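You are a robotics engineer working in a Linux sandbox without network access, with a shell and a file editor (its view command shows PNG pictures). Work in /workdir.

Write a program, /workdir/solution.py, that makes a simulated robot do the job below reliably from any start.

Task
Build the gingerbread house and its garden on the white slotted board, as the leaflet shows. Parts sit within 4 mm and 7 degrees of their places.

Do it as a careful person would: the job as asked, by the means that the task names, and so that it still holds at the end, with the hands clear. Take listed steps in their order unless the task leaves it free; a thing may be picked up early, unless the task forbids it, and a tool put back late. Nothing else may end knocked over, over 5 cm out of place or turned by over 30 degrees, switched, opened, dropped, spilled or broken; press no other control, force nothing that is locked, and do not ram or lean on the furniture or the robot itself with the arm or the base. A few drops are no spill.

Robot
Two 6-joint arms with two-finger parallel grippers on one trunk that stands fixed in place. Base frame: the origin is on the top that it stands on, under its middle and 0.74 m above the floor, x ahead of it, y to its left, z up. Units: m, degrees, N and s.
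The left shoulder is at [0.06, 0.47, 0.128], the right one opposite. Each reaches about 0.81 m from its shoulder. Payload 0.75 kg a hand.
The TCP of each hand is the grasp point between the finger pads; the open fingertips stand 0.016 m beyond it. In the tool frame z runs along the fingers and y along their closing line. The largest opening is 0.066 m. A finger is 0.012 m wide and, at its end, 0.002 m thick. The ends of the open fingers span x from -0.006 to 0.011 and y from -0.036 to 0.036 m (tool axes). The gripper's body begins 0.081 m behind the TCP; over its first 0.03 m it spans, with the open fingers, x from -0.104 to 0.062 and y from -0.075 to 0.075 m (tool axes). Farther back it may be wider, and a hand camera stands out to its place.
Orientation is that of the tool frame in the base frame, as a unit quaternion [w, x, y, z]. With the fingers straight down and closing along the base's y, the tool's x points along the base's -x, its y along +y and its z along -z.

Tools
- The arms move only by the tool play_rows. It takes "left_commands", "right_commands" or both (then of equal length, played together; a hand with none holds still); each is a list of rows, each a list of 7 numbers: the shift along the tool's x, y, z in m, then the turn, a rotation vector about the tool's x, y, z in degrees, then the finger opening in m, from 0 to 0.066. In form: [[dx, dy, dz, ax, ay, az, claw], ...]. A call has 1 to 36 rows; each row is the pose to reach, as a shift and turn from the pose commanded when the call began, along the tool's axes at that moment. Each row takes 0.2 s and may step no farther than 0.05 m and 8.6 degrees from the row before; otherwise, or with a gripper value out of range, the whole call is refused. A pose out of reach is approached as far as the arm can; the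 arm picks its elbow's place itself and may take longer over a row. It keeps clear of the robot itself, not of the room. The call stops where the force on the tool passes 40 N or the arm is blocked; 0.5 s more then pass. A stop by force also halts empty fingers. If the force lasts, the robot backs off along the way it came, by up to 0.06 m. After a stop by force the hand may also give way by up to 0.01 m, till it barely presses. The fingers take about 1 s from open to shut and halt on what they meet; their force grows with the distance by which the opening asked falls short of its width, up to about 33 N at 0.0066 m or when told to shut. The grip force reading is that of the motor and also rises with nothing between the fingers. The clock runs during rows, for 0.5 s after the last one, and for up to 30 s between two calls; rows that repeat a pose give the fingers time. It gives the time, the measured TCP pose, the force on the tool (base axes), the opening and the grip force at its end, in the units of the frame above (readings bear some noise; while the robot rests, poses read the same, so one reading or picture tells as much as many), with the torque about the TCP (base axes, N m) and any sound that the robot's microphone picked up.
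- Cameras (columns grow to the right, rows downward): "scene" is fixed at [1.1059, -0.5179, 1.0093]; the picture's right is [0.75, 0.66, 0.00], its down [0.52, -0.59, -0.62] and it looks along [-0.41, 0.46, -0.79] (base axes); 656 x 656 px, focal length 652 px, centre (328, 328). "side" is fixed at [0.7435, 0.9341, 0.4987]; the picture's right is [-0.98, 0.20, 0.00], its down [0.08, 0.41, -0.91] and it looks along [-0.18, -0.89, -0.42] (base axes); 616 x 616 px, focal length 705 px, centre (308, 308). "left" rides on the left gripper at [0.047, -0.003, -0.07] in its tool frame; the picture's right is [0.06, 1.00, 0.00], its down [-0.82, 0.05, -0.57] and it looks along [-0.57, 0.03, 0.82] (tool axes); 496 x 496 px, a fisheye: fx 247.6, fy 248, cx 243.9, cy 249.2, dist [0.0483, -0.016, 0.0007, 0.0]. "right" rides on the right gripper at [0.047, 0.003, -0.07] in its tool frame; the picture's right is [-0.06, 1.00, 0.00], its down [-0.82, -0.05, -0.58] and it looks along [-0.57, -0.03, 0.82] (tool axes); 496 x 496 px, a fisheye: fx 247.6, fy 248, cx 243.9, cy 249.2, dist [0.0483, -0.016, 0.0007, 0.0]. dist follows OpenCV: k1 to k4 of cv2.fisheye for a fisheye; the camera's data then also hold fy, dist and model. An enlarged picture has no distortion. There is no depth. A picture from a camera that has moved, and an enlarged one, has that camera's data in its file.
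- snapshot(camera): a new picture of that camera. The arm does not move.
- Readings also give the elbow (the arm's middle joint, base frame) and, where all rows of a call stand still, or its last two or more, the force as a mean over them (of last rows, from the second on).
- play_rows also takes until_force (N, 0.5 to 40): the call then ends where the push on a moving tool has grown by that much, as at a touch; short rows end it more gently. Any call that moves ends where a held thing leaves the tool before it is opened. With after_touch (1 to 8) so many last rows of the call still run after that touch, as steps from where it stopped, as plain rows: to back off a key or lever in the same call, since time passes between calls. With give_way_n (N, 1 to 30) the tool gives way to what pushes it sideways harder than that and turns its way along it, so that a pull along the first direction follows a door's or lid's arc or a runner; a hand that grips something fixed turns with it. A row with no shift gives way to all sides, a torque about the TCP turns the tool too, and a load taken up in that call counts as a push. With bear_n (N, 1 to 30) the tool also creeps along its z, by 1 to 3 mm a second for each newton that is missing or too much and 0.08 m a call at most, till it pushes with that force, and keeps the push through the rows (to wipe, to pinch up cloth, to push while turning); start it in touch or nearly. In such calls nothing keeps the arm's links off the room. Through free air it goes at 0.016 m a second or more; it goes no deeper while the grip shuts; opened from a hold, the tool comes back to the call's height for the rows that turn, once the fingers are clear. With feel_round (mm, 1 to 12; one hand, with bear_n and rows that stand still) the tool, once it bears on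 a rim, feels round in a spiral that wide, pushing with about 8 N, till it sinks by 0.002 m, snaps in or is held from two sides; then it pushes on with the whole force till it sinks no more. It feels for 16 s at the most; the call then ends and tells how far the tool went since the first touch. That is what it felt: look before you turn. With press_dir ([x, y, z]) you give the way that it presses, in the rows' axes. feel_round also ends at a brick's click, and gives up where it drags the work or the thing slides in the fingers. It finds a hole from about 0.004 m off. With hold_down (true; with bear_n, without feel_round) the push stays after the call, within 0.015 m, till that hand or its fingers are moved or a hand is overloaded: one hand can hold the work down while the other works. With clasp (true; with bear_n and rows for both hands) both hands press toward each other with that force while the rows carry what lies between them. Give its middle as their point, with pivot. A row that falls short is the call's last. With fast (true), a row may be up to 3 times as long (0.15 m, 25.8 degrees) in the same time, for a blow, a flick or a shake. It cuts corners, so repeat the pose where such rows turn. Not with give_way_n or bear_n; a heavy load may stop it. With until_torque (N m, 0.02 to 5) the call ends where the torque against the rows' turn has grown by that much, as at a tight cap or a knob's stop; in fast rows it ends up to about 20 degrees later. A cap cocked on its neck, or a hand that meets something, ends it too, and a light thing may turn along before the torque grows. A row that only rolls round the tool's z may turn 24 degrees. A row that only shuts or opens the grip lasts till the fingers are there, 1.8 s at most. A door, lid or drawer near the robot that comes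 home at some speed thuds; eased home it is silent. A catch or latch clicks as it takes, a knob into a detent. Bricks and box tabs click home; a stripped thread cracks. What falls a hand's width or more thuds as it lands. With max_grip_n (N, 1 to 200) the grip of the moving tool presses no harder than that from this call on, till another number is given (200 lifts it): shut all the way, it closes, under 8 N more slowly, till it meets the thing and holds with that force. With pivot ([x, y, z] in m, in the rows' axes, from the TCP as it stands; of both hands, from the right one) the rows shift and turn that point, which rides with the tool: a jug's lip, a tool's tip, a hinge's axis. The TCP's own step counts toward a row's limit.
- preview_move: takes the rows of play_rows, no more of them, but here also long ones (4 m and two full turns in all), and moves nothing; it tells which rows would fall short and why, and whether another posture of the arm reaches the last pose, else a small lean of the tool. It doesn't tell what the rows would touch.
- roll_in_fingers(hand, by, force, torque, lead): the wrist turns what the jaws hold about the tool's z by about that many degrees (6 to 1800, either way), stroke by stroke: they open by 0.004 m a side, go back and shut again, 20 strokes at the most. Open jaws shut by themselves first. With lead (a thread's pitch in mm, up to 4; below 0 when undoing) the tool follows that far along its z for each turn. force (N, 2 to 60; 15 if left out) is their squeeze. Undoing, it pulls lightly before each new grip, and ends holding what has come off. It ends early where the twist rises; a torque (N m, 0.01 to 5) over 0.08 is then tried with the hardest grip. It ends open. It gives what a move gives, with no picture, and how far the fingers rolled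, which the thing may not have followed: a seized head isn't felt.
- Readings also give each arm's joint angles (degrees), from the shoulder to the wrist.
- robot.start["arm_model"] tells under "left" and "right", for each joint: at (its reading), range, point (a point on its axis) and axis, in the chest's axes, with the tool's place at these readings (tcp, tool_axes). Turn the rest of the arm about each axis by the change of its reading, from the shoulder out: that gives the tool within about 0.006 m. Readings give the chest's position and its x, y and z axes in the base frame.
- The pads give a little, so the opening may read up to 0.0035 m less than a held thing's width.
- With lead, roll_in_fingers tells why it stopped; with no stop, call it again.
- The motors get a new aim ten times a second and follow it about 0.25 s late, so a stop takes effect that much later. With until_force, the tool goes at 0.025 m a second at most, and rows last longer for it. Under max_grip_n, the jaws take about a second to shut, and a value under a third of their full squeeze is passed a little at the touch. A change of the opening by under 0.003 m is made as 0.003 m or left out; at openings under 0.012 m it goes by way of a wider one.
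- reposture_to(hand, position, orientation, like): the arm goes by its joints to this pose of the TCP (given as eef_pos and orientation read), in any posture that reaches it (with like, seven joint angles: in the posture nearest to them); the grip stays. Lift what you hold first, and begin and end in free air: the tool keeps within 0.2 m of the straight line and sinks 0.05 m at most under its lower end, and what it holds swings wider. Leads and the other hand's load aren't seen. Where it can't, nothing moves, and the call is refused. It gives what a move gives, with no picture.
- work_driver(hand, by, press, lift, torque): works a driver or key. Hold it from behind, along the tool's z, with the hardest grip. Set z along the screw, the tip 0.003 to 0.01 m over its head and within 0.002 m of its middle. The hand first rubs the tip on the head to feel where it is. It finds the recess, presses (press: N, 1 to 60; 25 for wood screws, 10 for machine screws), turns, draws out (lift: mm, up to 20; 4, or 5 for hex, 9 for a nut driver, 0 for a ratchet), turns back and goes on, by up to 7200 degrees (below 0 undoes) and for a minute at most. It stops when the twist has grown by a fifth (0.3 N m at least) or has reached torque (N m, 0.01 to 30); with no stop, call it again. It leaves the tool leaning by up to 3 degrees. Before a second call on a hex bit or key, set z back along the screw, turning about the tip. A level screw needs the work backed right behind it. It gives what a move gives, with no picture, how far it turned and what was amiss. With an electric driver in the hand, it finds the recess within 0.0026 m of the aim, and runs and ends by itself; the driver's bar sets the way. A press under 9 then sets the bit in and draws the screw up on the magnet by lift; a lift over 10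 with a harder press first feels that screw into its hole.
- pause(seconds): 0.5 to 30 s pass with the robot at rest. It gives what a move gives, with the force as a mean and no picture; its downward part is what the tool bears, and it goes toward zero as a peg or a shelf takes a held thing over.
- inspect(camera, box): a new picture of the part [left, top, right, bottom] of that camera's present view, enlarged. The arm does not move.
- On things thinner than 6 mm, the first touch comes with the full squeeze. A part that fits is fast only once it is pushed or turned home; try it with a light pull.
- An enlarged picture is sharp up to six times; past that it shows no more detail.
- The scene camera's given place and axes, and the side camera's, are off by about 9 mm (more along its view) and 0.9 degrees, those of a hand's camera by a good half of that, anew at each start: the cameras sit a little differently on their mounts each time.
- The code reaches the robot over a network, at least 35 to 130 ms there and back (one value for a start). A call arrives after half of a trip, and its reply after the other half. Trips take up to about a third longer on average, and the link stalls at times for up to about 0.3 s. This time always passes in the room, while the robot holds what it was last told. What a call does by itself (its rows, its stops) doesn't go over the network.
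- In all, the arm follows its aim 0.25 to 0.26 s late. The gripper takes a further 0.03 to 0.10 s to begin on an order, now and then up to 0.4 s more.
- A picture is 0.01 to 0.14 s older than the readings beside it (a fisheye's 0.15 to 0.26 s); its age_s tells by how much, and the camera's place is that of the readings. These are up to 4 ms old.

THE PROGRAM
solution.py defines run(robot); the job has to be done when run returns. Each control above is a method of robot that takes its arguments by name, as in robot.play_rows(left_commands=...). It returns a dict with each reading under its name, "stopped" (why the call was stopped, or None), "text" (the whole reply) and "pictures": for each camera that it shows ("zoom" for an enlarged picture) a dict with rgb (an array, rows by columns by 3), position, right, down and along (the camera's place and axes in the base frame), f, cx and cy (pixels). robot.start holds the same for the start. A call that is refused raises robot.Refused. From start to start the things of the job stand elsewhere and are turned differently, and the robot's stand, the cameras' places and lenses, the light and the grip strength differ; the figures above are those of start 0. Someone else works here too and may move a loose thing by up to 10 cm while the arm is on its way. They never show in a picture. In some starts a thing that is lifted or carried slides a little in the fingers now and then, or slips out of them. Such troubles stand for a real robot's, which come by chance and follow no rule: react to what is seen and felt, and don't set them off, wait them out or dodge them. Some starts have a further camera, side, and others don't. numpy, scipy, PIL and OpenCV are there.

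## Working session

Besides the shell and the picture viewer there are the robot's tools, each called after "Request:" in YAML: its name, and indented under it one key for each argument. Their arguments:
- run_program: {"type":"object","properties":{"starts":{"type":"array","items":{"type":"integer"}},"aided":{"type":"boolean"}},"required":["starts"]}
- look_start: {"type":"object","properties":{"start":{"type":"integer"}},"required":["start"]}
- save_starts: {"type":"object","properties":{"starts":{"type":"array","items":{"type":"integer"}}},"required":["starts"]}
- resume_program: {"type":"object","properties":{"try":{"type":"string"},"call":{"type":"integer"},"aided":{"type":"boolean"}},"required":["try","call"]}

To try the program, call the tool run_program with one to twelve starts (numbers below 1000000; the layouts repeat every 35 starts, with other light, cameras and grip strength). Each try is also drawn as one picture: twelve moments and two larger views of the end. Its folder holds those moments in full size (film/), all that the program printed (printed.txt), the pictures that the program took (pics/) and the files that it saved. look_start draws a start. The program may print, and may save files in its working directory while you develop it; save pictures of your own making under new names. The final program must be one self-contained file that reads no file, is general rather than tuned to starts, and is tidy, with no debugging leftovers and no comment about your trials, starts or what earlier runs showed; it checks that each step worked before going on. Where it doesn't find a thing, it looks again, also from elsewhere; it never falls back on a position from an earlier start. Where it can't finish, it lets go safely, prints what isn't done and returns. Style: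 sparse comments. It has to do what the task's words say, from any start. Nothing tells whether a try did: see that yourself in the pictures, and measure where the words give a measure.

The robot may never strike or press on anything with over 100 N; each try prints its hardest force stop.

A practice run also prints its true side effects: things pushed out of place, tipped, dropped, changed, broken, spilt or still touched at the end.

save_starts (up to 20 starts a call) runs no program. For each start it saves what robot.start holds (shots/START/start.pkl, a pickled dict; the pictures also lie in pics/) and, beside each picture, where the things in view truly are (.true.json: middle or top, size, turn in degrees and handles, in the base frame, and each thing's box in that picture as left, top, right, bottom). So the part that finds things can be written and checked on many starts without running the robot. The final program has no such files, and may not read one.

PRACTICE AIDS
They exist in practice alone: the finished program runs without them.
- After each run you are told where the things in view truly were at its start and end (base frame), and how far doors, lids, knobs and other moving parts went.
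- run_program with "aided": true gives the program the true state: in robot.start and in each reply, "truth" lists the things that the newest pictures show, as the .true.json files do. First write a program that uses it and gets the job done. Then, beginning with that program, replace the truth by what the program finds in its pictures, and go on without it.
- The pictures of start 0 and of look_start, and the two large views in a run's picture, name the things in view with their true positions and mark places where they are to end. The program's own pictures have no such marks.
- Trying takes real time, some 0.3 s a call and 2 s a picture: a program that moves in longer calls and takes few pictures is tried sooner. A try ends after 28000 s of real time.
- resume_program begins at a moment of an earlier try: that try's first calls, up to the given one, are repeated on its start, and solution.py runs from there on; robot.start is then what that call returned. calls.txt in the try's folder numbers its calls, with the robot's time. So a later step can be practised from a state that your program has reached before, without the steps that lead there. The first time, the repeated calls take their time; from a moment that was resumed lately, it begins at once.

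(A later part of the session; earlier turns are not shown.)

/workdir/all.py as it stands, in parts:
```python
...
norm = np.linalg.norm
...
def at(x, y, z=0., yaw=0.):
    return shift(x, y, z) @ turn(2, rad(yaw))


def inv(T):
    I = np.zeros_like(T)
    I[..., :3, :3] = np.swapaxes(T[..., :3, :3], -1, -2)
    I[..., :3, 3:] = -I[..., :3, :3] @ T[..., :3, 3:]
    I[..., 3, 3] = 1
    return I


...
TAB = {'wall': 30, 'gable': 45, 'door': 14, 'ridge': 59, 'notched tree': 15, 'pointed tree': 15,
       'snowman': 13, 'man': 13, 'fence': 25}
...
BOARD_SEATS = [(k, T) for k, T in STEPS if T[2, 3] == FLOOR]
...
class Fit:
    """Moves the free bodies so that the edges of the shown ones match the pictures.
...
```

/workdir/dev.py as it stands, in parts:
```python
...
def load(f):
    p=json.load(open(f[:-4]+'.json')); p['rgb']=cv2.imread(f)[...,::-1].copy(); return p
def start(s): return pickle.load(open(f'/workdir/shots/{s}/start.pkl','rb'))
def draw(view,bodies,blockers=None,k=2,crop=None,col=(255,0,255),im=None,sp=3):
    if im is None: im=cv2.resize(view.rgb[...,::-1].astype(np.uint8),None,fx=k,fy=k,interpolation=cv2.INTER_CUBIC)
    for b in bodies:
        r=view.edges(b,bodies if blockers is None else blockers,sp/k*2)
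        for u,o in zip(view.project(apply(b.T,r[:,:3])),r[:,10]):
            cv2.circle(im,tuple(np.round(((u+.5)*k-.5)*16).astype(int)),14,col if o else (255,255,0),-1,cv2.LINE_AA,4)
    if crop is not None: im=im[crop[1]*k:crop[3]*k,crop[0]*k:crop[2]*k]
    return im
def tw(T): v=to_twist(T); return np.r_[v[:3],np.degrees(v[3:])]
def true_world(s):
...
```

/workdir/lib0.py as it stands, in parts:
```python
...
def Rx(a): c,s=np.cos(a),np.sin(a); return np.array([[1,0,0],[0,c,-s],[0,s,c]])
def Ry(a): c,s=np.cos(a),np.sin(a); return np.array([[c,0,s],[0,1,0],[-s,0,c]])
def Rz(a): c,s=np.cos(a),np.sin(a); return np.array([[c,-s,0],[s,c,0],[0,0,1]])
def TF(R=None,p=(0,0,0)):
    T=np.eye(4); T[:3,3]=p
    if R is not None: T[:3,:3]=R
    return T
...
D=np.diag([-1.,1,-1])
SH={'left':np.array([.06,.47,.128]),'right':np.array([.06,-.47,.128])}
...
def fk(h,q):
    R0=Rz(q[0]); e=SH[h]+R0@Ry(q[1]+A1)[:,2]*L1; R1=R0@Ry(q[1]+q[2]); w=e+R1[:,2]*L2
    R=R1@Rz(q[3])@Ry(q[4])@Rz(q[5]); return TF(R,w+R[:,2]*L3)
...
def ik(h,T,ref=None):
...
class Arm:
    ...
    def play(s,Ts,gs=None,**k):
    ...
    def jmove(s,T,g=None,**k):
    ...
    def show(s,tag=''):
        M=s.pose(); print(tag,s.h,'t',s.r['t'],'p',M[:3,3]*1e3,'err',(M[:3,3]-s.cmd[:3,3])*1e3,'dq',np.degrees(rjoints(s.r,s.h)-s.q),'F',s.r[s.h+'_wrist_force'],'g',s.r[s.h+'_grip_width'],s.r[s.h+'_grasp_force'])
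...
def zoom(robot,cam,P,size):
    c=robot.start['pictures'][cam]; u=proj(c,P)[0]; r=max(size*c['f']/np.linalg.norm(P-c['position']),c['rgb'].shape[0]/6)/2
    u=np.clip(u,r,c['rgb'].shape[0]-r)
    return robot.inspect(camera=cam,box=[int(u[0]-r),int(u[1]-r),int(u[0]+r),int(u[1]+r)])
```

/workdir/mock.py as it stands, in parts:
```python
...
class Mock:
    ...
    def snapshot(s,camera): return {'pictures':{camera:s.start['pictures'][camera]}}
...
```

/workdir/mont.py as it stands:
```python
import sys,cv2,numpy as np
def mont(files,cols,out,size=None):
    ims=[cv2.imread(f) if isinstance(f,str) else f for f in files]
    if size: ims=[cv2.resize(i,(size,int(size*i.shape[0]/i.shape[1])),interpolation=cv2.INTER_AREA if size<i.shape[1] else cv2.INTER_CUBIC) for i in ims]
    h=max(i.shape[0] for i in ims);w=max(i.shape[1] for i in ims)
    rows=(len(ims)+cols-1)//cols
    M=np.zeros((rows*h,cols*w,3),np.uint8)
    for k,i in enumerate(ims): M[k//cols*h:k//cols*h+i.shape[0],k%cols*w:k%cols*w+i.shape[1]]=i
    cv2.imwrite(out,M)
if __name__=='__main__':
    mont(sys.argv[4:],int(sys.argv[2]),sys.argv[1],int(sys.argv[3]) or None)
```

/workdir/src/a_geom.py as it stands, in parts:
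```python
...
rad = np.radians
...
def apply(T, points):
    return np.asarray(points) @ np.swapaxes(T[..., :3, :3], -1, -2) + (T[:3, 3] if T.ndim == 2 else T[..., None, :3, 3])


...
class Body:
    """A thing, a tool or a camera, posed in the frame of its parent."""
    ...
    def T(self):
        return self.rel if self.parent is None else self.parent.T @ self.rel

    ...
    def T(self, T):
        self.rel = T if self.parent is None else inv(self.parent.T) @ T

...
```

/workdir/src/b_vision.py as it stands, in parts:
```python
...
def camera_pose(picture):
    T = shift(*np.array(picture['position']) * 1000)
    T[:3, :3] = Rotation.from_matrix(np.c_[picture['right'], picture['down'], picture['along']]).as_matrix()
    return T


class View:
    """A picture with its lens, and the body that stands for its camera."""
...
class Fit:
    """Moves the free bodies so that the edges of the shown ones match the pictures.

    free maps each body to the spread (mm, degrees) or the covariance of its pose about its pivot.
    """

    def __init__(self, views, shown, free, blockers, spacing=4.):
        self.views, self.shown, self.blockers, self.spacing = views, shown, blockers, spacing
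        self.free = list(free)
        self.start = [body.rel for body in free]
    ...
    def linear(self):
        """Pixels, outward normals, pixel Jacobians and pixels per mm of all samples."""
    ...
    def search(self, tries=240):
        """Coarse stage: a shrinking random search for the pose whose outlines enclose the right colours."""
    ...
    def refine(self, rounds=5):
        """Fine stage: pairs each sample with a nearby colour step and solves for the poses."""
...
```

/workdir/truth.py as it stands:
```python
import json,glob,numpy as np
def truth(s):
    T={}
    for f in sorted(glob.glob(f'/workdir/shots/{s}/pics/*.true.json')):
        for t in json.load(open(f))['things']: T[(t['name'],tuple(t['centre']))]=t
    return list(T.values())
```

View /workdir/v/a.png

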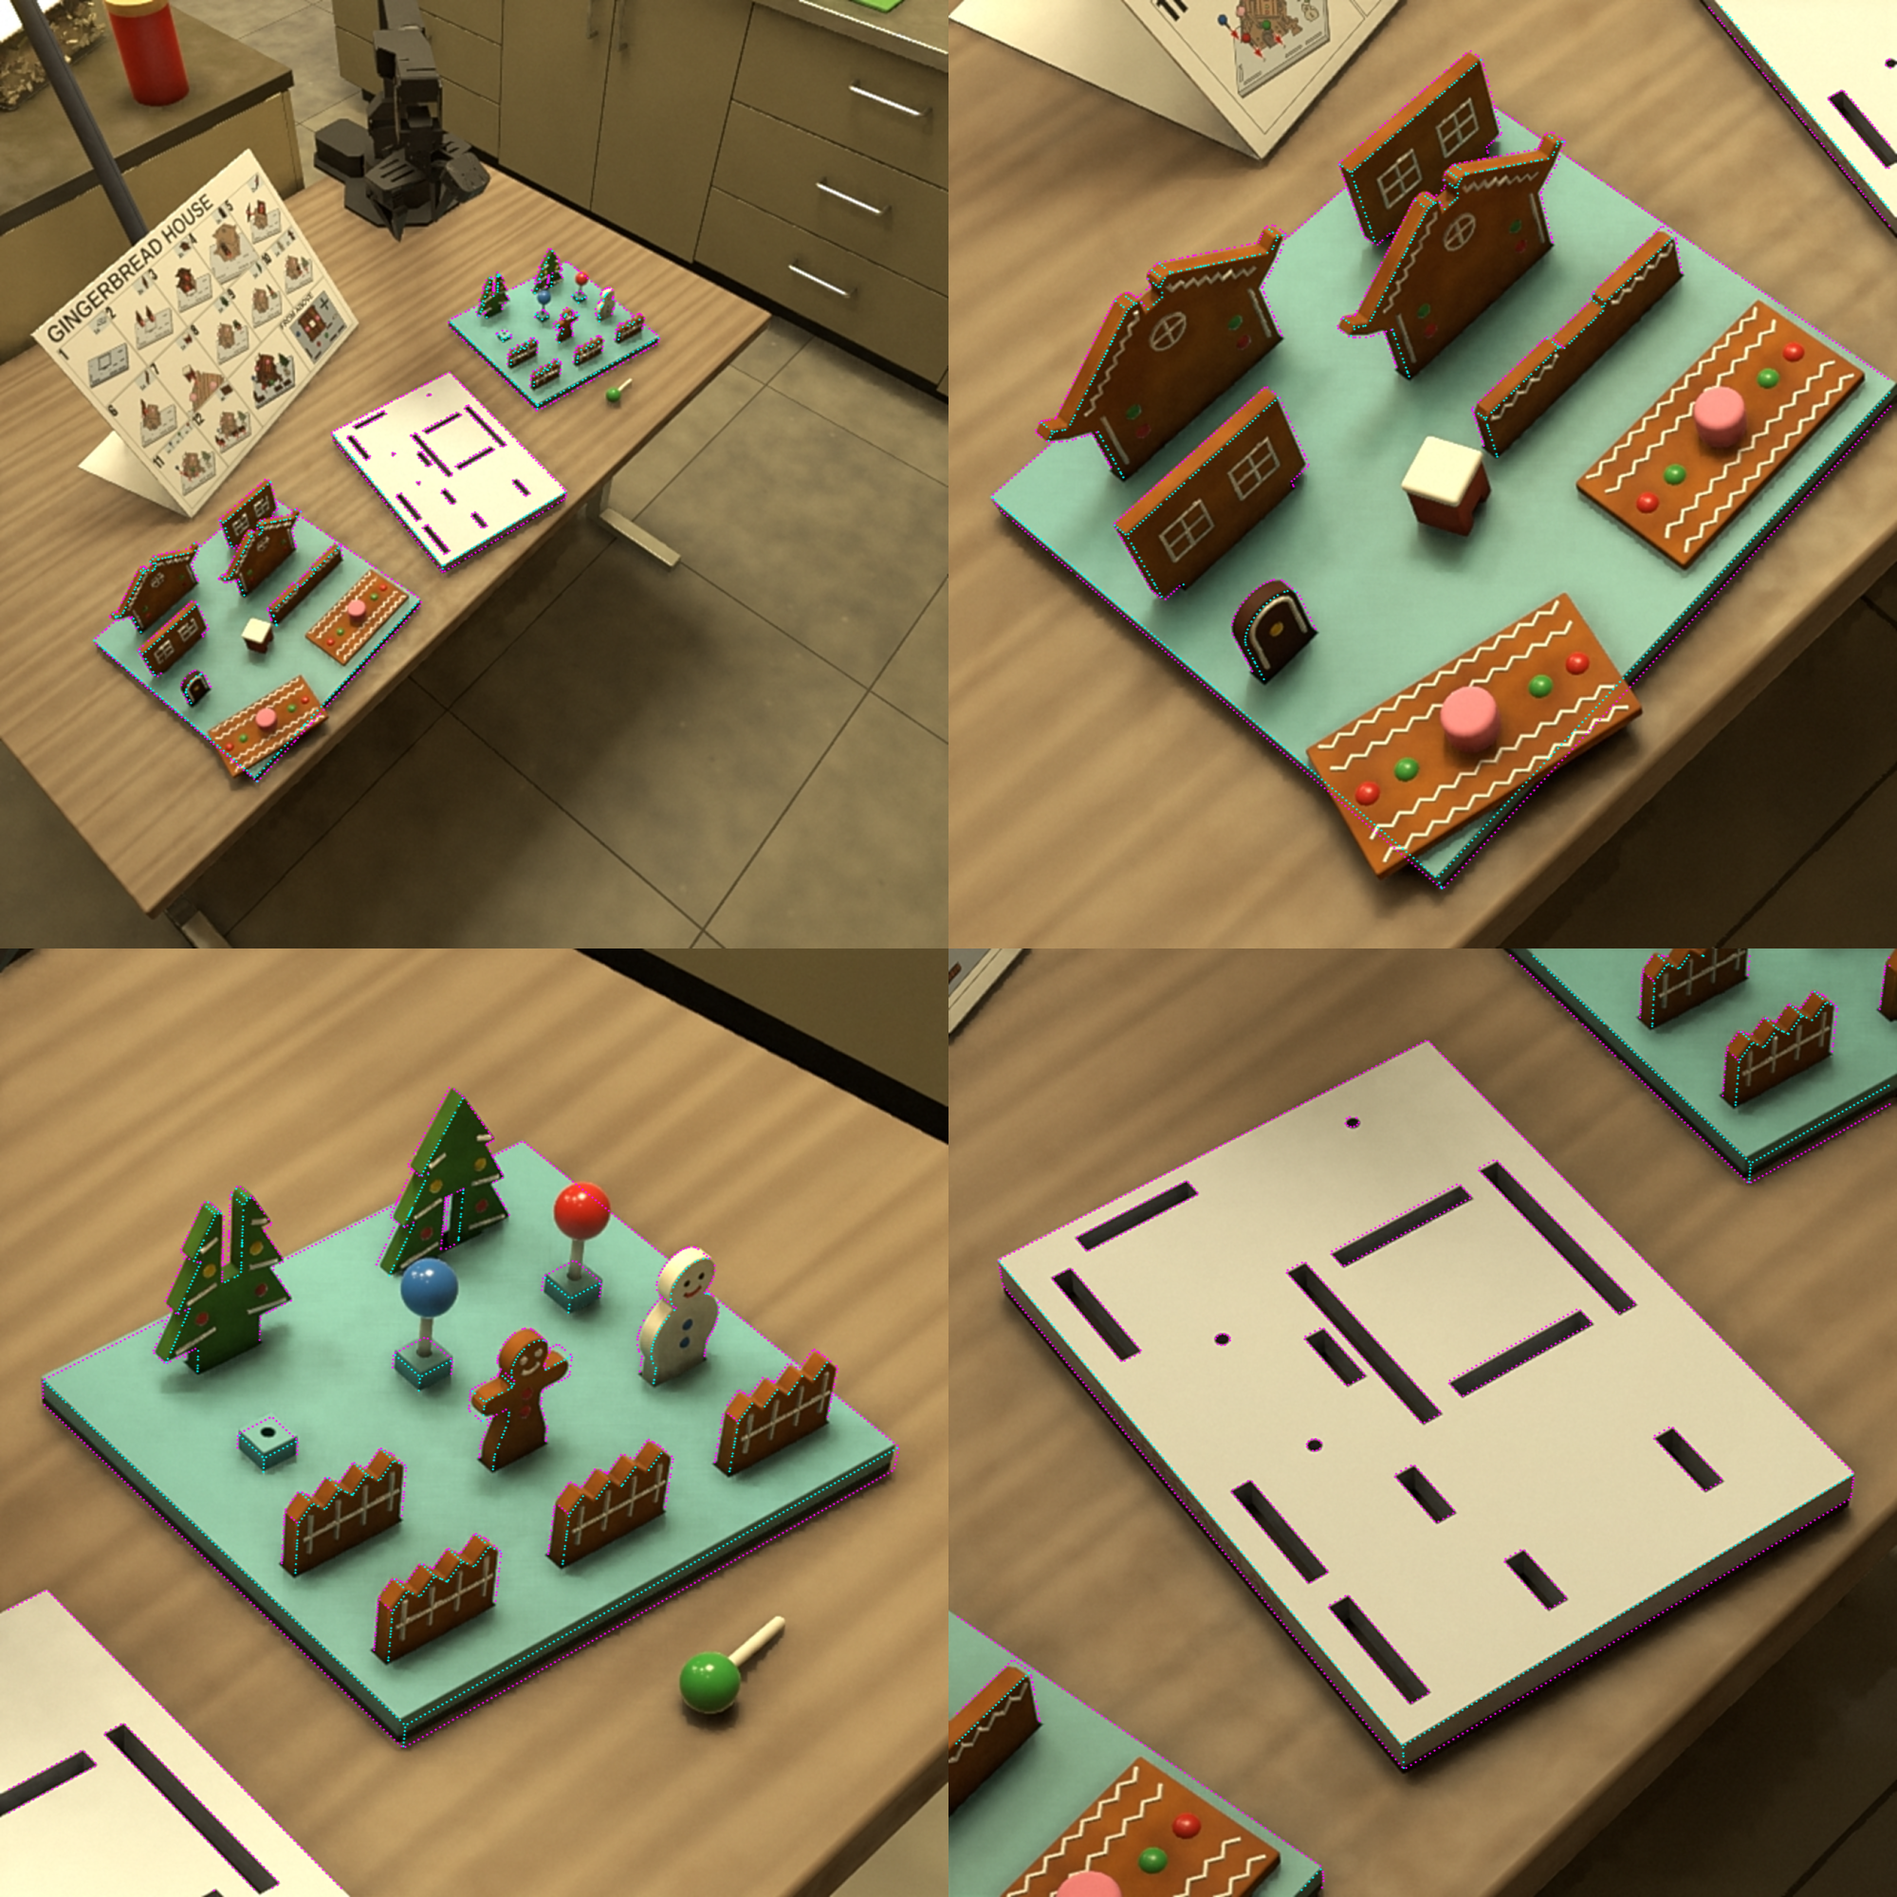

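```bash
cd /workdir
cat > e4.py <<'E'
import sys
def run(robot):
    sys.stdout=open('log.txt','w',buffering=1)
    tr=robot.start['truth']; rng=np.random.default_rng(int(abs(robot.start['left_eef_pos'][0])*1e4)); data=[]
    def get(n,k=0): return np.array([t for t in tr if n in t['name']][k]['centre'])
    A={h:Arm(robot,h) for h in SH}
    for h,a in A.items():
        a.g=.066; q=a.q.copy(); q[0]=rad(-35 if h=='right' else 35); q[3]=0; q[5]=0; T=fk(h,q); o=Rot.from_matrix(T[:3,:3]).as_quat()
        a.r=robot.reposture_to(hand=h,position=list(map(float,T[:3,3])),orientation=list(map(float,[o[3],*o[:3]]))); a.cmd=T; a.q=q; a.show('sync'); print(a.r['text'][:300])
    for cam in ('scene','side'):
        for P,sz in ((get('board'),.36),(get('ridge')*.5+get('gable',1)*.5,.42),(get('man'),.34),(get('roof',0),.2),(get('man'),.17),(get('gable',0),.2)):
            try: zoom(robot,cam,P,sz)
            except robot.Refused as e: print(e)
    for h,a in A.items():
        C=(get('ridge')*.5+get('wall',0)*.5) if h=='right' else get('man')*.5+get('notched')*.5
        n=0
        while n<16:
            P=C+[*rng.uniform(-.12,.08,1),*rng.uniform(-.1,.1,1),0]; P[2]=rng.uniform(.16,.2)
            if n>=11: P[:2]=get('board')[:2]+[rng.uniform(-.05,.05),rng.uniform(.05,.15)*(1 if h=='left' else -1)]
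            d=P-SH[h]; psi=np.arctan2(d[1],d[0])
            R=Rz(psi)@Ry(-rad(rng.uniform(-5,40)))@Rx(rad(rng.uniform(-25,25)))@D@Rz(rad(rng.uniform(-110,110)))
            q=ik(h,TF(R,P),a.q)
            if q is None or q[2]<rad(35) or abs(q[3])>1.3 or q[4]<.3: continue
            n+=1; q0=a.q.copy(); g=float(rng.choice([.066,.04,.02,.012,0]))
            a.jmove(q,g=g); a.play([a.cmd]*3); a.show()
            p=robot.snapshot(camera=h)['pictures'][h]
            data.append(dict(h=h,q0=q0,q=q.copy(),r={k:v for k,v in a.r.items() if k not in('pictures','truth')},pic=p))
        q=a.q.copy(); q[0]=rad(-35 if h=='right' else 35); a.jmove(q,g=.066)
    pickle.dump((tr,data),open('data.pkl','wb'))
E
cat lib0.py e4.py > solution.py
```

```text
(no output)
```

Request:
run_program:
  starts: [0,3,7,10]
  aided: true

```text
start 0: the program ran to its end; ended at 153 s after 112 calls; force stops 0; side effects: none; picture: runs/011_start0/film.png
truly, at the start (base frame, m): slotted house board middle [0.554, 0.058, 0.01], turned -12.0 degrees; gingerbread wall middle [0.519, -0.359, 0.041], turned 94.0 degrees; gingerbread wall middle [0.446, -0.189, 0.041], turned 94.0 degrees; gingerbread gable middle [0.508, -0.217, 0.056], turned 94.0 degrees; gingerbread gable middle [0.457, -0.331, 0.056], turned 94.0 degrees; chocolate door biscuit middle [0.579, -0.379, 0.034], turned 94.0 degrees; gingerbread roof middle [0.665, -0.349, 0.026], turned 78.0 degrees; gingerbread roof middle [0.638, -0.188, 0.026], turned 94.0 degrees; gingerbread ridge middle [0.565, -0.202, 0.026], turned 94.0 degrees; gingerbread chimney middle [0.579, -0.289, 0.031], turned -156.0 degrees; notched tree biscuit middle [0.402, 0.327, 0.047], turned 78.0 degrees; pointed tree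 biscuit middle [0.424, 0.435, 0.047], turned 78.0 degrees; gingerbread man middle [0.519, 0.36, 0.038], turned 78.0 degrees; snowman biscuit middle [0.535, 0.438, 0.037], turned 78.0 degrees; gingerbread fence middle [0.555, 0.268, 0.027], turned 78.0 degrees; gingerbread fence middle [0.572, 0.349, 0.027], turned 78.0 degrees
truly, at the end (base frame, m): slotted house board middle [0.554, 0.058, 0.01], turned -12.0 degrees; gingerbread wall middle [0.519, -0.359, 0.041], turned 94.0 degrees; gingerbread wall middle [0.446, -0.189, 0.041], turned 94.0 degrees; gingerbread gable middle [0.508, -0.217, 0.056], turned 94.0 degrees; gingerbread gable middle [0.457, -0.331, 0.056], turned 94.0 degrees; chocolate door biscuit middle [0.579, -0.379, 0.034], turned 94.0 degrees; gingerbread roof middle [0.665, -0.349, 0.026], turned 78.0 degrees; gingerbread roof middle [0.638, -0.188, 0.026], turned 94.0 degrees; gingerbread ridge middle [0.565, -0.202, 0.026], turned 94.0 degrees; gingerbread chimney middle [0.579, -0.289, 0.031], turned -156.0 degrees; notched tree biscuit middle [0.402, 0.327, 0.047], turned 78.0 degrees; pointed tree biscuit middle [0.424, 0.435, 0.047], turned 78.0 degrees; gingerbread man middle [0.519, 0.36, 0.038], turned 78.0 degrees; snowman biscuit middle [0.535, 0.438, 0.037], turned 78.0 degrees; gingerbread fence middle [0.555, 0.268, 0.027], turned 78.0 degrees; gingerbread fence middle [0.572, 0.349, 0.027], turned 78.0 degrees

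start 3: the program ran to its end; ended at 157 s after 112 calls; force stops 0; side effects: none; picture: runs/011_start3/film.png
truly, at the start (base frame, m): slotted house board middle [0.515, -0.019, 0.01], turned 92.0 degrees; gingerbread wall middle [0.47, -0.424, 0.041], turned 94.0 degrees; gingerbread wall middle [0.398, -0.252, 0.041], turned 94.0 degrees; gingerbread gable middle [0.46, -0.281, 0.056], turned 94.0 degrees; gingerbread gable middle [0.408, -0.395, 0.056], turned 94.0 degrees; chocolate door biscuit middle [0.529, -0.444, 0.034], turned 94.0 degrees; gingerbread roof middle [0.635, -0.414, 0.026], turned -94.0 degrees; gingerbread roof middle [0.627, -0.256, 0.026], turned -46.0 degrees; gingerbread ridge middle [0.517, -0.267, 0.026], turned 94.0 degrees; gingerbread chimney middle [0.502, -0.39, 0.031], turned 126.0 degrees; notched tree biscuit middle [0.422, 0.24, 0.047], turned 89.0 degrees; pointed tree biscuit middle [0.424, 0.35, 0.047], turned 89.0 degrees; gingerbread man middle [0.531, 0.293, 0.038], turned 89.0 degrees; snowman biscuit middle [0.532, 0.373, 0.037], turned 89.0 degrees; gingerbread fence middle [0.584, 0.211, 0.027], turned 89.0 degrees; gingerbread fence middle [0.585, 0.293, 0.027], turned 89.0 degrees
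truly, at the end (base frame, m): slotted house board middle [0.515, -0.019, 0.01], turned 92.0 degrees; gingerbread wall middle [0.47, -0.424, 0.041], turned 94.0 degrees; gingerbread wall middle [0.398, -0.252, 0.041], turned 94.0 degrees; gingerbread gable middle [0.46, -0.281, 0.056], turned 94.0 degrees; gingerbread gable middle [0.408, -0.395, 0.056], turned 94.0 degrees; chocolate door biscuit middle [0.529, -0.444, 0.034], turned 94.0 degrees; gingerbread roof middle [0.635, -0.414, 0.026], turned -94.0 degrees; gingerbread roof middle [0.627, -0.256, 0.026], turned -46.0 degrees; gingerbread ridge middle [0.517, -0.267, 0.026], turned 94.0 degrees; gingerbread chimney middle [0.502, -0.39, 0.031], turned 126.0 degrees; notched tree biscuit middle [0.422, 0.24, 0.047], turned 89.0 degrees; pointed tree biscuit middle [0.424, 0.35, 0.047], turned 89.0 degrees; gingerbread man middle [0.531, 0.293, 0.038], turned 89.0 degrees; snowman biscuit middle [0.532, 0.373, 0.037], turned 89.0 degrees; gingerbread fence middle [0.584, 0.211, 0.027], turned 89.0 degrees; gingerbread fence middle [0.585, 0.293, 0.027], turned 89.0 degrees

start 7: the program ran to its end; ended at 140 s after 112 calls; force stops 0; side effects: none; picture: runs/011_start7/film.png
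truly, at the start (base frame, m): slotted house board middle [0.524, 0.043, 0.01], turned -8.0 degrees; gingerbread wall middle [0.489, -0.357, 0.041], turned 91.0 degrees; gingerbread wall middle [0.425, -0.182, 0.041], turned 91.0 degrees; gingerbread gable middle [0.486, -0.214, 0.056], turned 91.0 degrees; gingerbread gable middle [0.428, -0.325, 0.056], turned 91.0 degrees; chocolate door biscuit middle [0.547, -0.38, 0.034], turned 91.0 degrees; gingerbread roof middle [0.672, -0.327, 0.024], turned 104.0 degrees; gingerbread roof middle [0.648, -0.157, 0.026], turned -17.0 degrees; gingerbread ridge middle [0.544, -0.203, 0.026], turned 91.0 degrees; gingerbread chimney middle [0.55, -0.327, 0.031], turned -96.0 degrees; notched tree biscuit middle [0.398, 0.33, 0.047], turned 80.0 degrees; pointed tree biscuit middle [0.418, 0.439, 0.047], turned 80.0 degrees; gingerbread man middle [0.514, 0.365, 0.038], turned 80.0 degrees; snowman biscuit middle [0.529, 0.444, 0.037], turned 80.0 degrees; gingerbread fence middle [0.552, 0.274, 0.027], turned 80.0 degrees; gingerbread fence middle [0.567, 0.355, 0.027], turned 80.0 degrees
truly, at the end (base frame, m): slotted house board middle [0.524, 0.043, 0.01], turned -8.0 degrees; gingerbread wall middle [0.489, -0.357, 0.041], turned 91.0 degrees; gingerbread wall middle [0.425, -0.182, 0.041], turned 91.0 degrees; gingerbread gable middle [0.486, -0.214, 0.056], turned 91.0 degrees; gingerbread gable middle [0.428, -0.325, 0.056], turned 91.0 degrees; chocolate door biscuit middle [0.547, -0.38, 0.034], turned 91.0 degrees; gingerbread roof middle [0.672, -0.327, 0.024], turned 104.0 degrees; gingerbread roof middle [0.648, -0.157, 0.026], turned -17.0 degrees; gingerbread ridge middle [0.544, -0.203, 0.026],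 turned 91.0 degrees; gingerbread chimney middle [0.55, -0.327, 0.031], turned -96.0 degrees; notched tree biscuit middle [0.398, 0.33, 0.047], turned 80.0 degrees; pointed tree biscuit middle [0.418, 0.439, 0.047], turned 80.0 degrees; gingerbread man middle [0.514, 0.365, 0.038], turned 80.0 degrees; snowman biscuit middle [0.529, 0.444, 0.037], turned 80.0 degrees; gingerbread fence middle [0.552, 0.274, 0.027], turned 80.0 degrees; gingerbread fence middle [0.567, 0.355, 0.027], turned 80.0 degrees

start 10: the program ran to its end; ended at 144 s after 112 calls; force stops 0; side effects: none; picture: runs/011_start10/film.png
truly, at the start (base frame, m): slotted house board middle [0.5, 0.021, 0.01], turned 10.0 degrees; gingerbread wall middle [0.482, -0.355, 0.041], turned 86.0 degrees; gingerbread wall middle [0.434, -0.176, 0.041], turned 86.0 degrees; gingerbread gable middle [0.491, -0.213, 0.056], turned 86.0 degrees; gingerbread gable middle [0.424, -0.318, 0.056], turned 86.0 degrees; chocolate door biscuit middle [0.538, -0.383, 0.034], turned 86.0 degrees; gingerbread roof middle [0.653, -0.352, 0.026], turned 63.0 degrees; gingerbread roof middle [0.645, -0.17, 0.026], turned -175.0 degrees; gingerbread ridge middle [0.55, -0.206, 0.026], turned 86.0 degrees; gingerbread chimney middle [0.57, -0.302, 0.031], turned -171.0 degrees; notched tree biscuit middle [0.455, 0.267, 0.047], turned 100.0 degrees; pointed tree biscuit middle [0.436, 0.375, 0.047], turned 100.0 degrees; gingerbread man middle [0.552, 0.34, 0.038], turned 100.0 degrees; snowman biscuit middle [0.538, 0.419, 0.037], turned 100.0 degrees; gingerbread fence middle [0.619, 0.269, 0.027], turned 100.0 degrees; gingerbread fence middle [0.605, 0.349, 0.027], turned 100.0 degrees
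truly, at the end (base frame, m): slotted house board middle [0.5, 0.021, 0.01], turned 10.0 degrees; gingerbread wall middle [0.482, -0.355, 0.041], turned 86.0 degrees; gingerbread wall middle [0.434, -0.176, 0.041], turned 86.0 degrees; gingerbread gable middle [0.491, -0.213, 0.056], turned 86.0 degrees; gingerbread gable middle [0.424, -0.318, 0.056], turned 86.0 degrees; chocolate door biscuit middle [0.538, -0.383, 0.034], turned 86.0 degrees; gingerbread roof middle [0.653, -0.352, 0.026], turned 63.0 degrees; gingerbread roof middle [0.645, -0.17, 0.026], turned -175.0 degrees; gingerbread ridge middle [0.55, -0.206, 0.026], turned 86.0 degrees; gingerbread chimney middle [0.57, -0.302, 0.031], turned -171.0 degrees; notched tree biscuit middle [0.455, 0.267, 0.047], turned 100.0 degrees; pointed tree biscuit middle [0.436, 0.375, 0.047], turned 100.0 degrees; gingerbread man middle [0.552, 0.34, 0.038], turned 100.0 degrees; snowman biscuit middle [0.538, 0.419, 0.037], turned 100.0 degrees; gingerbread fence middle [0.619, 0.269, 0.027], turned 100.0 degrees; gingerbread fence middle [0.605, 0.349, 0.027], turned 100.0 degrees
```

```bash
cd /workdir; head -c 1200 runs/011_start0/log.txt; cat > t2.py <<'E'
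from dev import *
import collections
off=collections.defaultdict(list); res=collections.defaultdict(list)
for s in (0,3,7,10):
    B=true_world(s); T=truth(s)
    for t in T:
        if 'roof' in t['name'] and t['tilt']==0: B.append(Body('roof',at(t['centre'][0]*1e3,t['centre'][1]*1e3,14,t['yaw'])))
        if 'chimney' in t['name'] and t['tilt']==0: B.append(Body('chimney',at(t['centre'][0]*1e3,t['centre'][1]*1e3,14,t['yaw'])))
    cams={};V=[]
    for c in('scene','side'):
        p=load(f'runs/011_start{s}/pics/000_{c}.png'); cams[c]=Body('cam',camera_pose(p)); Fit([View(p,cams[c])],B,{cams[c]:[6,6,9,.7,.7,.7]},B).search().refine()
    for i,f in enumerate(sorted(glob.glob(f'runs/011_start{s}/pics/*zoom.png'))): V.append(View(load(f),cams['scene' if i<6 else 'side']))
    free={c:[2,2,2,.2,.2,.2] for c in cams.values()}
    for b in B: free[b]=[1,1,0,0,0,.5] if b.parent is None else [1,.7,.3,1,0,.2]
    for b in B:
        if b.kind=='roof': free[b]=[1,1,1,1,1,1]
    r0={b:b.rel for b in B}
    for k in range(2): F=Fit(V,B,free,B).refine()
    for b in B:
        if b.parent: off[b.kind,tuple(r0[b][:2,3].round())].append(np.r_[b.rel[:3,3],tw(inv(r0[b])@b.rel)[3:]])
        elif b.kind=='roof': print('roof',b.T[:3,3])
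    u,n,J,sc=F.linear(); _,_,r,hit=F.residual; i=0
    for v,b,rows in F.sets:
        for row,rr,k in zip(rows,r[i:],sc[i:]):
            if row[10] and abs(rr/k)<2.2:
                key=tuple(np.round(row[6:9],1)+0)
                if b.kind=='board' and abs(row[8])<.01: 
                    j=np.argmin([norm(np.clip(np.abs(apply(inv(S),row[:3]))[:2]-[TAB.get(kk,0),0],0,99)) for kk,S in BOARD_SEATS]); res[b.kind,j,key if BOARD_SEATS[j][0] in TAB else tuple(np.round(row[6:8]))].append(rr/k)
                elif 'rack' in b.kind or b.kind in('board','roof','chimney'): res[b.kind,int(round(row[2])) if abs(row[5])<.5 else -1,key].append(rr/k)
        i+=len(rows)
    if s==0: ims=[draw(v,B) for v in V]; mont([ims[i] for i in(3,4,5,9,10,11)],3,'v/a.png',660)
for k,v in off.items(): print(k[0],np.mean(v,0),np.std(v,0)[:3])
last=None
for k,v in sorted(res.items()):
    if len(v)>12:
        if k[:2]!=last: print('\n',k[:2],end=' '); last=k[:2]
        print([float(x) for x in k[2]],'%.2f'%np.median(v),end='; ')
E
python3 t2.py
```

```text
sync left t 2.3 p [369.6 685.6 210. ] err [-0.66 -1.65 -4.3 ] dq [-0.2   0.29  0.51 -0.   -0.   -0.2 ] F [-1.9, -2.0, 0.3] g 0.066 0.2
t: 2.3
left_eef_pos: [0.3696, 0.6856, 0.21]
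left_orientation: [-0.017, -0.302, 0.953, -0.005]
left_wrist_force: [-1.9, -2.0, 0.3]
left_moment: [0.11, 0.01, 0.08]
left_grip_width: 0.066
left_grasp_force: 0.2
left_joint angles: [-34.8, 4.8, 0.0, 87.6, 0.0, 89.7, 0.2]
left_elbow: [0.1291, 0.5183, 0.422
sync right t 3.6 p [ 359.3 -678.7  250.3] err [ 1.03  0.15 -3.5 ] dq [ 0.2   0.44  0.07 -0.1  -0.14 -0.5 ] F [1.8, -1.3, 3.2] g 0.066 0.0
t: 3.6
left_eef_pos: [0.3697, 0.6855, 0.2099]
left_orientation: [-0.017, -0.301, 0.954, -0.005]
left_wrist_force: [-1.3, -1.0, 0.4]
left_moment: [0.01, 0.09, 0.06]
left_grip_width: 0.066
left_grasp_force: 0.1
left_joint angles: [-34.8, 4.8, 0.0, 87.6, 0.0, 89.7, 0.2]
left_elbow: [0.1291, 0.5183, 0.4
 left t 10.3 p [477.1 432.6 187.3] err [  0.19   0.98 -11.14] dq [ 0.14  1.5   0.07  0.01  0.22 -0.61] F [7.4, -1.6, 0.8] g 0.0124 0.1
 left t 15.2 p [445.4 435.3 185.5] err [ 0.28 -1.14 -9.59] dq [-0.18  1.34  0.04  0.06  0.17  0.64] F [7.0, -0.2, 1.5] g 0.066 0.0
 left t 18.9 p [526.8 372.9 171.8] err [ -4.64   3.29 -10.1roof [ 664.49 -349.42   12.36]
roof [ 638.12 -187.99   12.38]
roof [ 634.87 -414.     12.44]
roof [ 626.46 -256.01   12.44]
roof [ 648.22 -157.79   12.33]
roof [ 652.74 -352.56   12.59]
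roof [ 644.93 -169.1    11.71]
wall [-40.9  -88.54   4.7    0.44   0.    -0.09] [0.41 0.38 0.18]
wall [-100.98   87.9     4.43    0.49    0.      0.07] [0.49 0.42 0.24]
gable [-40.25  55.01   4.7    0.14  -0.    -0.2 ] [0.73 0.75 0.34]
gable [-100.7   -55.82    4.47    0.21    0.     -0.25] [0.62 0.1  0.17]
door [  17.63 -111.97    4.98    0.48    0.     -0.14] [0.9  0.63 0.27]
ridge [17.81 65.25  4.22 -0.21  0.    0.07] [0.16 0.74 0.41]
notched tree [-80.51 -55.03   5.38   0.14  -0.     0.15] [0.28 0.38 0.15]
pointed tree [-80.42  55.12   5.41   0.39  -0.     0.32] [0.16 0.42 0.32]
fence [ 28.14 -81.65   4.41   0.09   0.    -0.05] [0.05 0.6  0.18]
man [27.71  0.1   4.9   0.51 -0.    0.22] [0.42 0.57 0.11]
snowman [27.76 80.02  5.43  0.23 -0.   -0.02] [0.33 0.37 0.17]
fence [ 82.57 -81.95   4.48  -0.38  -0.     0.06] [0.24 0.6  0.15]
fence [82.4   0.21  4.6  -0.14 -0.   -0.05] [0.66 0.33 0.12]
fence [82.28 82.13  4.58  0.15 -0.   -0.04] [0.77 0.25 0.19]

 ('board', np.int64(0)) [-1.0, 0.0, 0.0] -0.60; [0.0, -1.0, 0.0] 0.09; [0.0, 1.0, 0.0] 0.01; [1.0, 0.0, 0.0] 0.73; 
 ('board', np.int64(1)) [-1.0, 0.0, 0.0] -0.65; [0.0, -1.0, 0.0] 0.12; [0.0, 1.0, 0.0] 0.02; [1.0, 0.0, 0.0] 0.84; 
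 ('board', np.int64(2)) [-1.0, 0.0, 0.0] -0.76; [0.0, -1.0, 0.0] 0.08; [0.0, 1.0, 0.0] 0.09; [1.0, 0.0, 0.0] 0.65; 
 ('board', np.int64(3)) [-1.0, 0.0, 0.0] -0.78; [0.0, -1.0, 0.0] 0.09; [0.0, 1.0, 0.0] 0.06; [1.0, 0.0, 0.0] 0.73; 
 ('board', np.int64(4)) [-1.0, 0.0, 0.0] -0.66; [0.0, -1.0, 0.0] 0.02; [0.0, 1.0, 0.0] 0.19; [1.0, 0.0, 0.0] 0.72; 
 ('board', np.int64(5)) [-1.0, 0.0, 0.0] -0.68; [-0.7, 0.0, -0.7] -0.37; [0.0, -1.0, 0.0] 0.09; [0.0, -0.7, -0.7] -0.38; [0.0, 0.7, -0.7] -0.88; [0.0, 1.0, 0.0] 0.11; [0.7, 0.0, -0.7] -0.40; [0.7, 0.7, 0.0] -0.05; [1.0, 0.0, 0.0] 0.91; 
 ('board', np.int64(6)) [-1.0, 0.0, 0.0] -0.72; [0.0, -1.0, 0.0] 0.05; [0.0, 1.0, 0.0] 0.10; [1.0, 0.0, 0.0] 0.94; 
 ('board', np.int64(7)) [-1.0, 0.0, 0.0] -0.70; [0.0, -1.0, 0.0] 0.07; [0.0, 1.0, 0.0] 0.07; [1.0, 0.0, 0.0] 0.92; 
 ('board', np.int64(8)) [-1.0, -1.0] -0.04; [-1.0, 1.0] -0.07; [0.0, -1.0] 0.20; [0.0, 1.0] 0.01; [1.0, -0.0] 0.35; 
 ('board', np.int64(9)) [-1.0, -0.0] 0.20; [-1.0, 1.0] 0.05; [-0.0, -1.0] 0.16; [-0.0, 1.0] 0.02; [1.0, -0.0] 0.02; [1.0, 1.0] -0.03; 
 ('board', np.int64(10)) [-1.0, -0.0] -0.42; [0.0, -1.0] 0.14; [0.0, 1.0] 0.09; [1.0, -0.0] 0.56; 
 ('board', np.int64(11)) [-1.0, 0.0, 0.0] 0.21; [0.0, -1.0, 0.0] 0.14; [0.0, 1.0, 0.0] -0.04; [1.0, 0.0, 0.0] -0.04; 
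 ('board', np.int64(12)) [-1.0, 0.0, 0.0] 0.12; [-0.7, -0.7, 0.0] 0.02; [0.0, -1.0, 0.0] 0.12; [0.0, 1.0, 0.0] 0.02; [1.0, 0.0, 0.0] -0.08; 
 ('board', np.int64(13)) [-1.0, 0.0, 0.0] -0.45; [0.0, -1.0, 0.0] 0.08; [0.0, 1.0, 0.0] 0.05; [1.0, 0.0, 0.0] 0.48; 
 ('board', np.int64(14)) [-1.0, 0.0, 0.0] -0.63; [0.0, -1.0, 0.0] 0.07; [0.0, 1.0, 0.0] 0.06; [0.7, -0.7, 0.0] -0.01; [1.0, 0.0, 0.0] 0.85; 
 ('board', 20) [-0.7, 0.0, 0.7] 0.13; [0.0, -0.7, 0.7] 0.14; [0.0, 0.7, 0.7] 0.03; [0.7, 0.0, 0.7] 0.09; 
 ('chimney', -1) [-0.7, -0.7, 0.0] 0.13; [-0.7, 0.7, 0.0] 0.30; [0.7, -0.7, 0.0] 0.88; [0.7, 0.7, 0.0] 0.32; 
 ('chimney', 9) [-0.7, 0.0, -0.7] -0.09; [0.7, 0.0, -0.7] 0.93; 
 ('chimney', 27) [-0.7, 0.0, -0.7] -0.87; [0.0, -0.7, -0.7] -1.25; [0.0, 0.7, -0.7] -0.12; [0.7, 0.0, -0.7] -0.01; 
 ('chimney', 33) [-0.7, 0.0, 0.7] -0.20; [0.0, -0.7, 0.7] 0.05; [0.0, 0.7, 0.7] 0.05; [0.7, 0.0, 0.7] 0.23; 
 ('garden rack', -1) [-0.7, -0.7, 0.0] -1.62; [-0.7, 0.7, 0.0] -1.46; [0.7, -0.7, 0.0] -0.00; [0.7, 0.7, 0.0] 0.63; 
 ('garden rack', 2) [0.0, -0.7, -0.7] 0.81; [0.0, 0.7, -0.7] 0.92; [0.7, 0.0, -0.7] 0.43; 
 ('garden rack', 14) [-1.0, 0.0, 0.0] -1.56; [-0.7, 0.0, 0.7] 0.00; [0.0, -1.0, 0.0] -0.28; [0.0, -0.7, 0.7] -0.05; [0.0, 0.7, 0.7] 0.02; [0.0, 1.0, 0.0] -0.07; [0.7, 0.0, 0.7] -0.03; [1.0, 0.0, 0.0] 1.41; 
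 ('garden rack', 22) [-0.7, 0.0, 0.7] -1.29; [0.0, -0.7, 0.7] 0.06; [0.0, 0.7, 0.7] 0.16; 
 ('house rack', -1) [-0.7, -0.7, 0.0] 0.02; [-0.7, 0.7, 0.0] -0.10; [0.7, -0.7, 0.0] -0.30; [0.7, 0.7, 0.0] -0.45; 
 ('house rack', 2) [0.0, -0.7, -0.7] 0.43; [0.0, 0.7, -0.7] 1.38; [0.7, 0.0, -0.7] 0.04; 
 ('house rack', 14) [-1.0, 0.0, 0.0] -0.05; [-0.7, 0.0, 0.7] 0.11; [0.0, -1.0, 0.0] -0.19; [0.0, -0.7, 0.7] 0.03; [0.0, 0.7, 0.7] -0.01; [0.0, 1.0, 0.0] -0.29; 
 ('roof', -1) [-1.0, -0.3, 0.0] 0.37; [-1.0, 0.0, 0.0] 0.47; [-0.7, -0.7, 0.0] -0.51; [-0.7, 0.7, 0.0] -0.01; [-0.5, -0.9, 0.0] 0.46; [-0.3, -1.0, 0.0] 0.41; [-0.3, 1.0, 0.0] 0.25; [0.3, -1.0, 0.0] 0.71; [0.3, 1.0, 0.0] 0.36; [0.5, 0.9, 0.0] 0.59; [0.7, -0.7, 0.0] -0.21; [0.7, 0.7, 0.0] -0.37; [0.9, 0.5, 0.0] 0.69; [1.0, 0.0, 0.0] 0.23; [1.0, 0.3, 0.0] 0.48; 
 ('roof', 0) [-0.7, 0.0, -0.7] -0.47; [0.0, -0.7, -0.7] -0.86; [0.0, 0.7, -0.7] -0.68; [0.7, 0.0, -0.7] -1.39; 
 ('roof', 8) [-0.7, 0.0, 0.7] -0.03; [0.0, -0.7, 0.7] -0.04; [0.0, 0.7, 0.7] -0.05; [0.7, 0.0, 0.7] -0.04; 
 ('roof', 24) [-0.7, -0.3, 0.7] 0.13; [-0.7, -0.1, 0.7] 0.51; [-0.7, 0.1, 0.7] 0.72; [-0.7, 0.3, 0.7] 0.57; [-0.6, -0.4, 0.7] 0.40; [-0.6, 0.4, 0.7] 0.56; [-0.4, -0.6, 0.7] 0.50; [-0.4, 0.6, 0.7] 0.18; [-0.3, 0.7, 0.7] 0.16; [-0.1, -0.7, 0.7] 0.20; [-0.1, 0.7, 0.7] 0.27; [0.1, 0.7, 0.7] 0.14; [0.3, 0.7, 0.7] 0.11; [0.4, -0.6, 0.7] 0.50; [0.6, -0.4, 0.7] 0.34; [0.6, 0.4, 0.7] 0.23; [0.7, -0.1, 0.7] 0.37; [0.7, 0.1, 0.7] 0.48; [0.7, 0.3, 0.7] 0.24; 
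```

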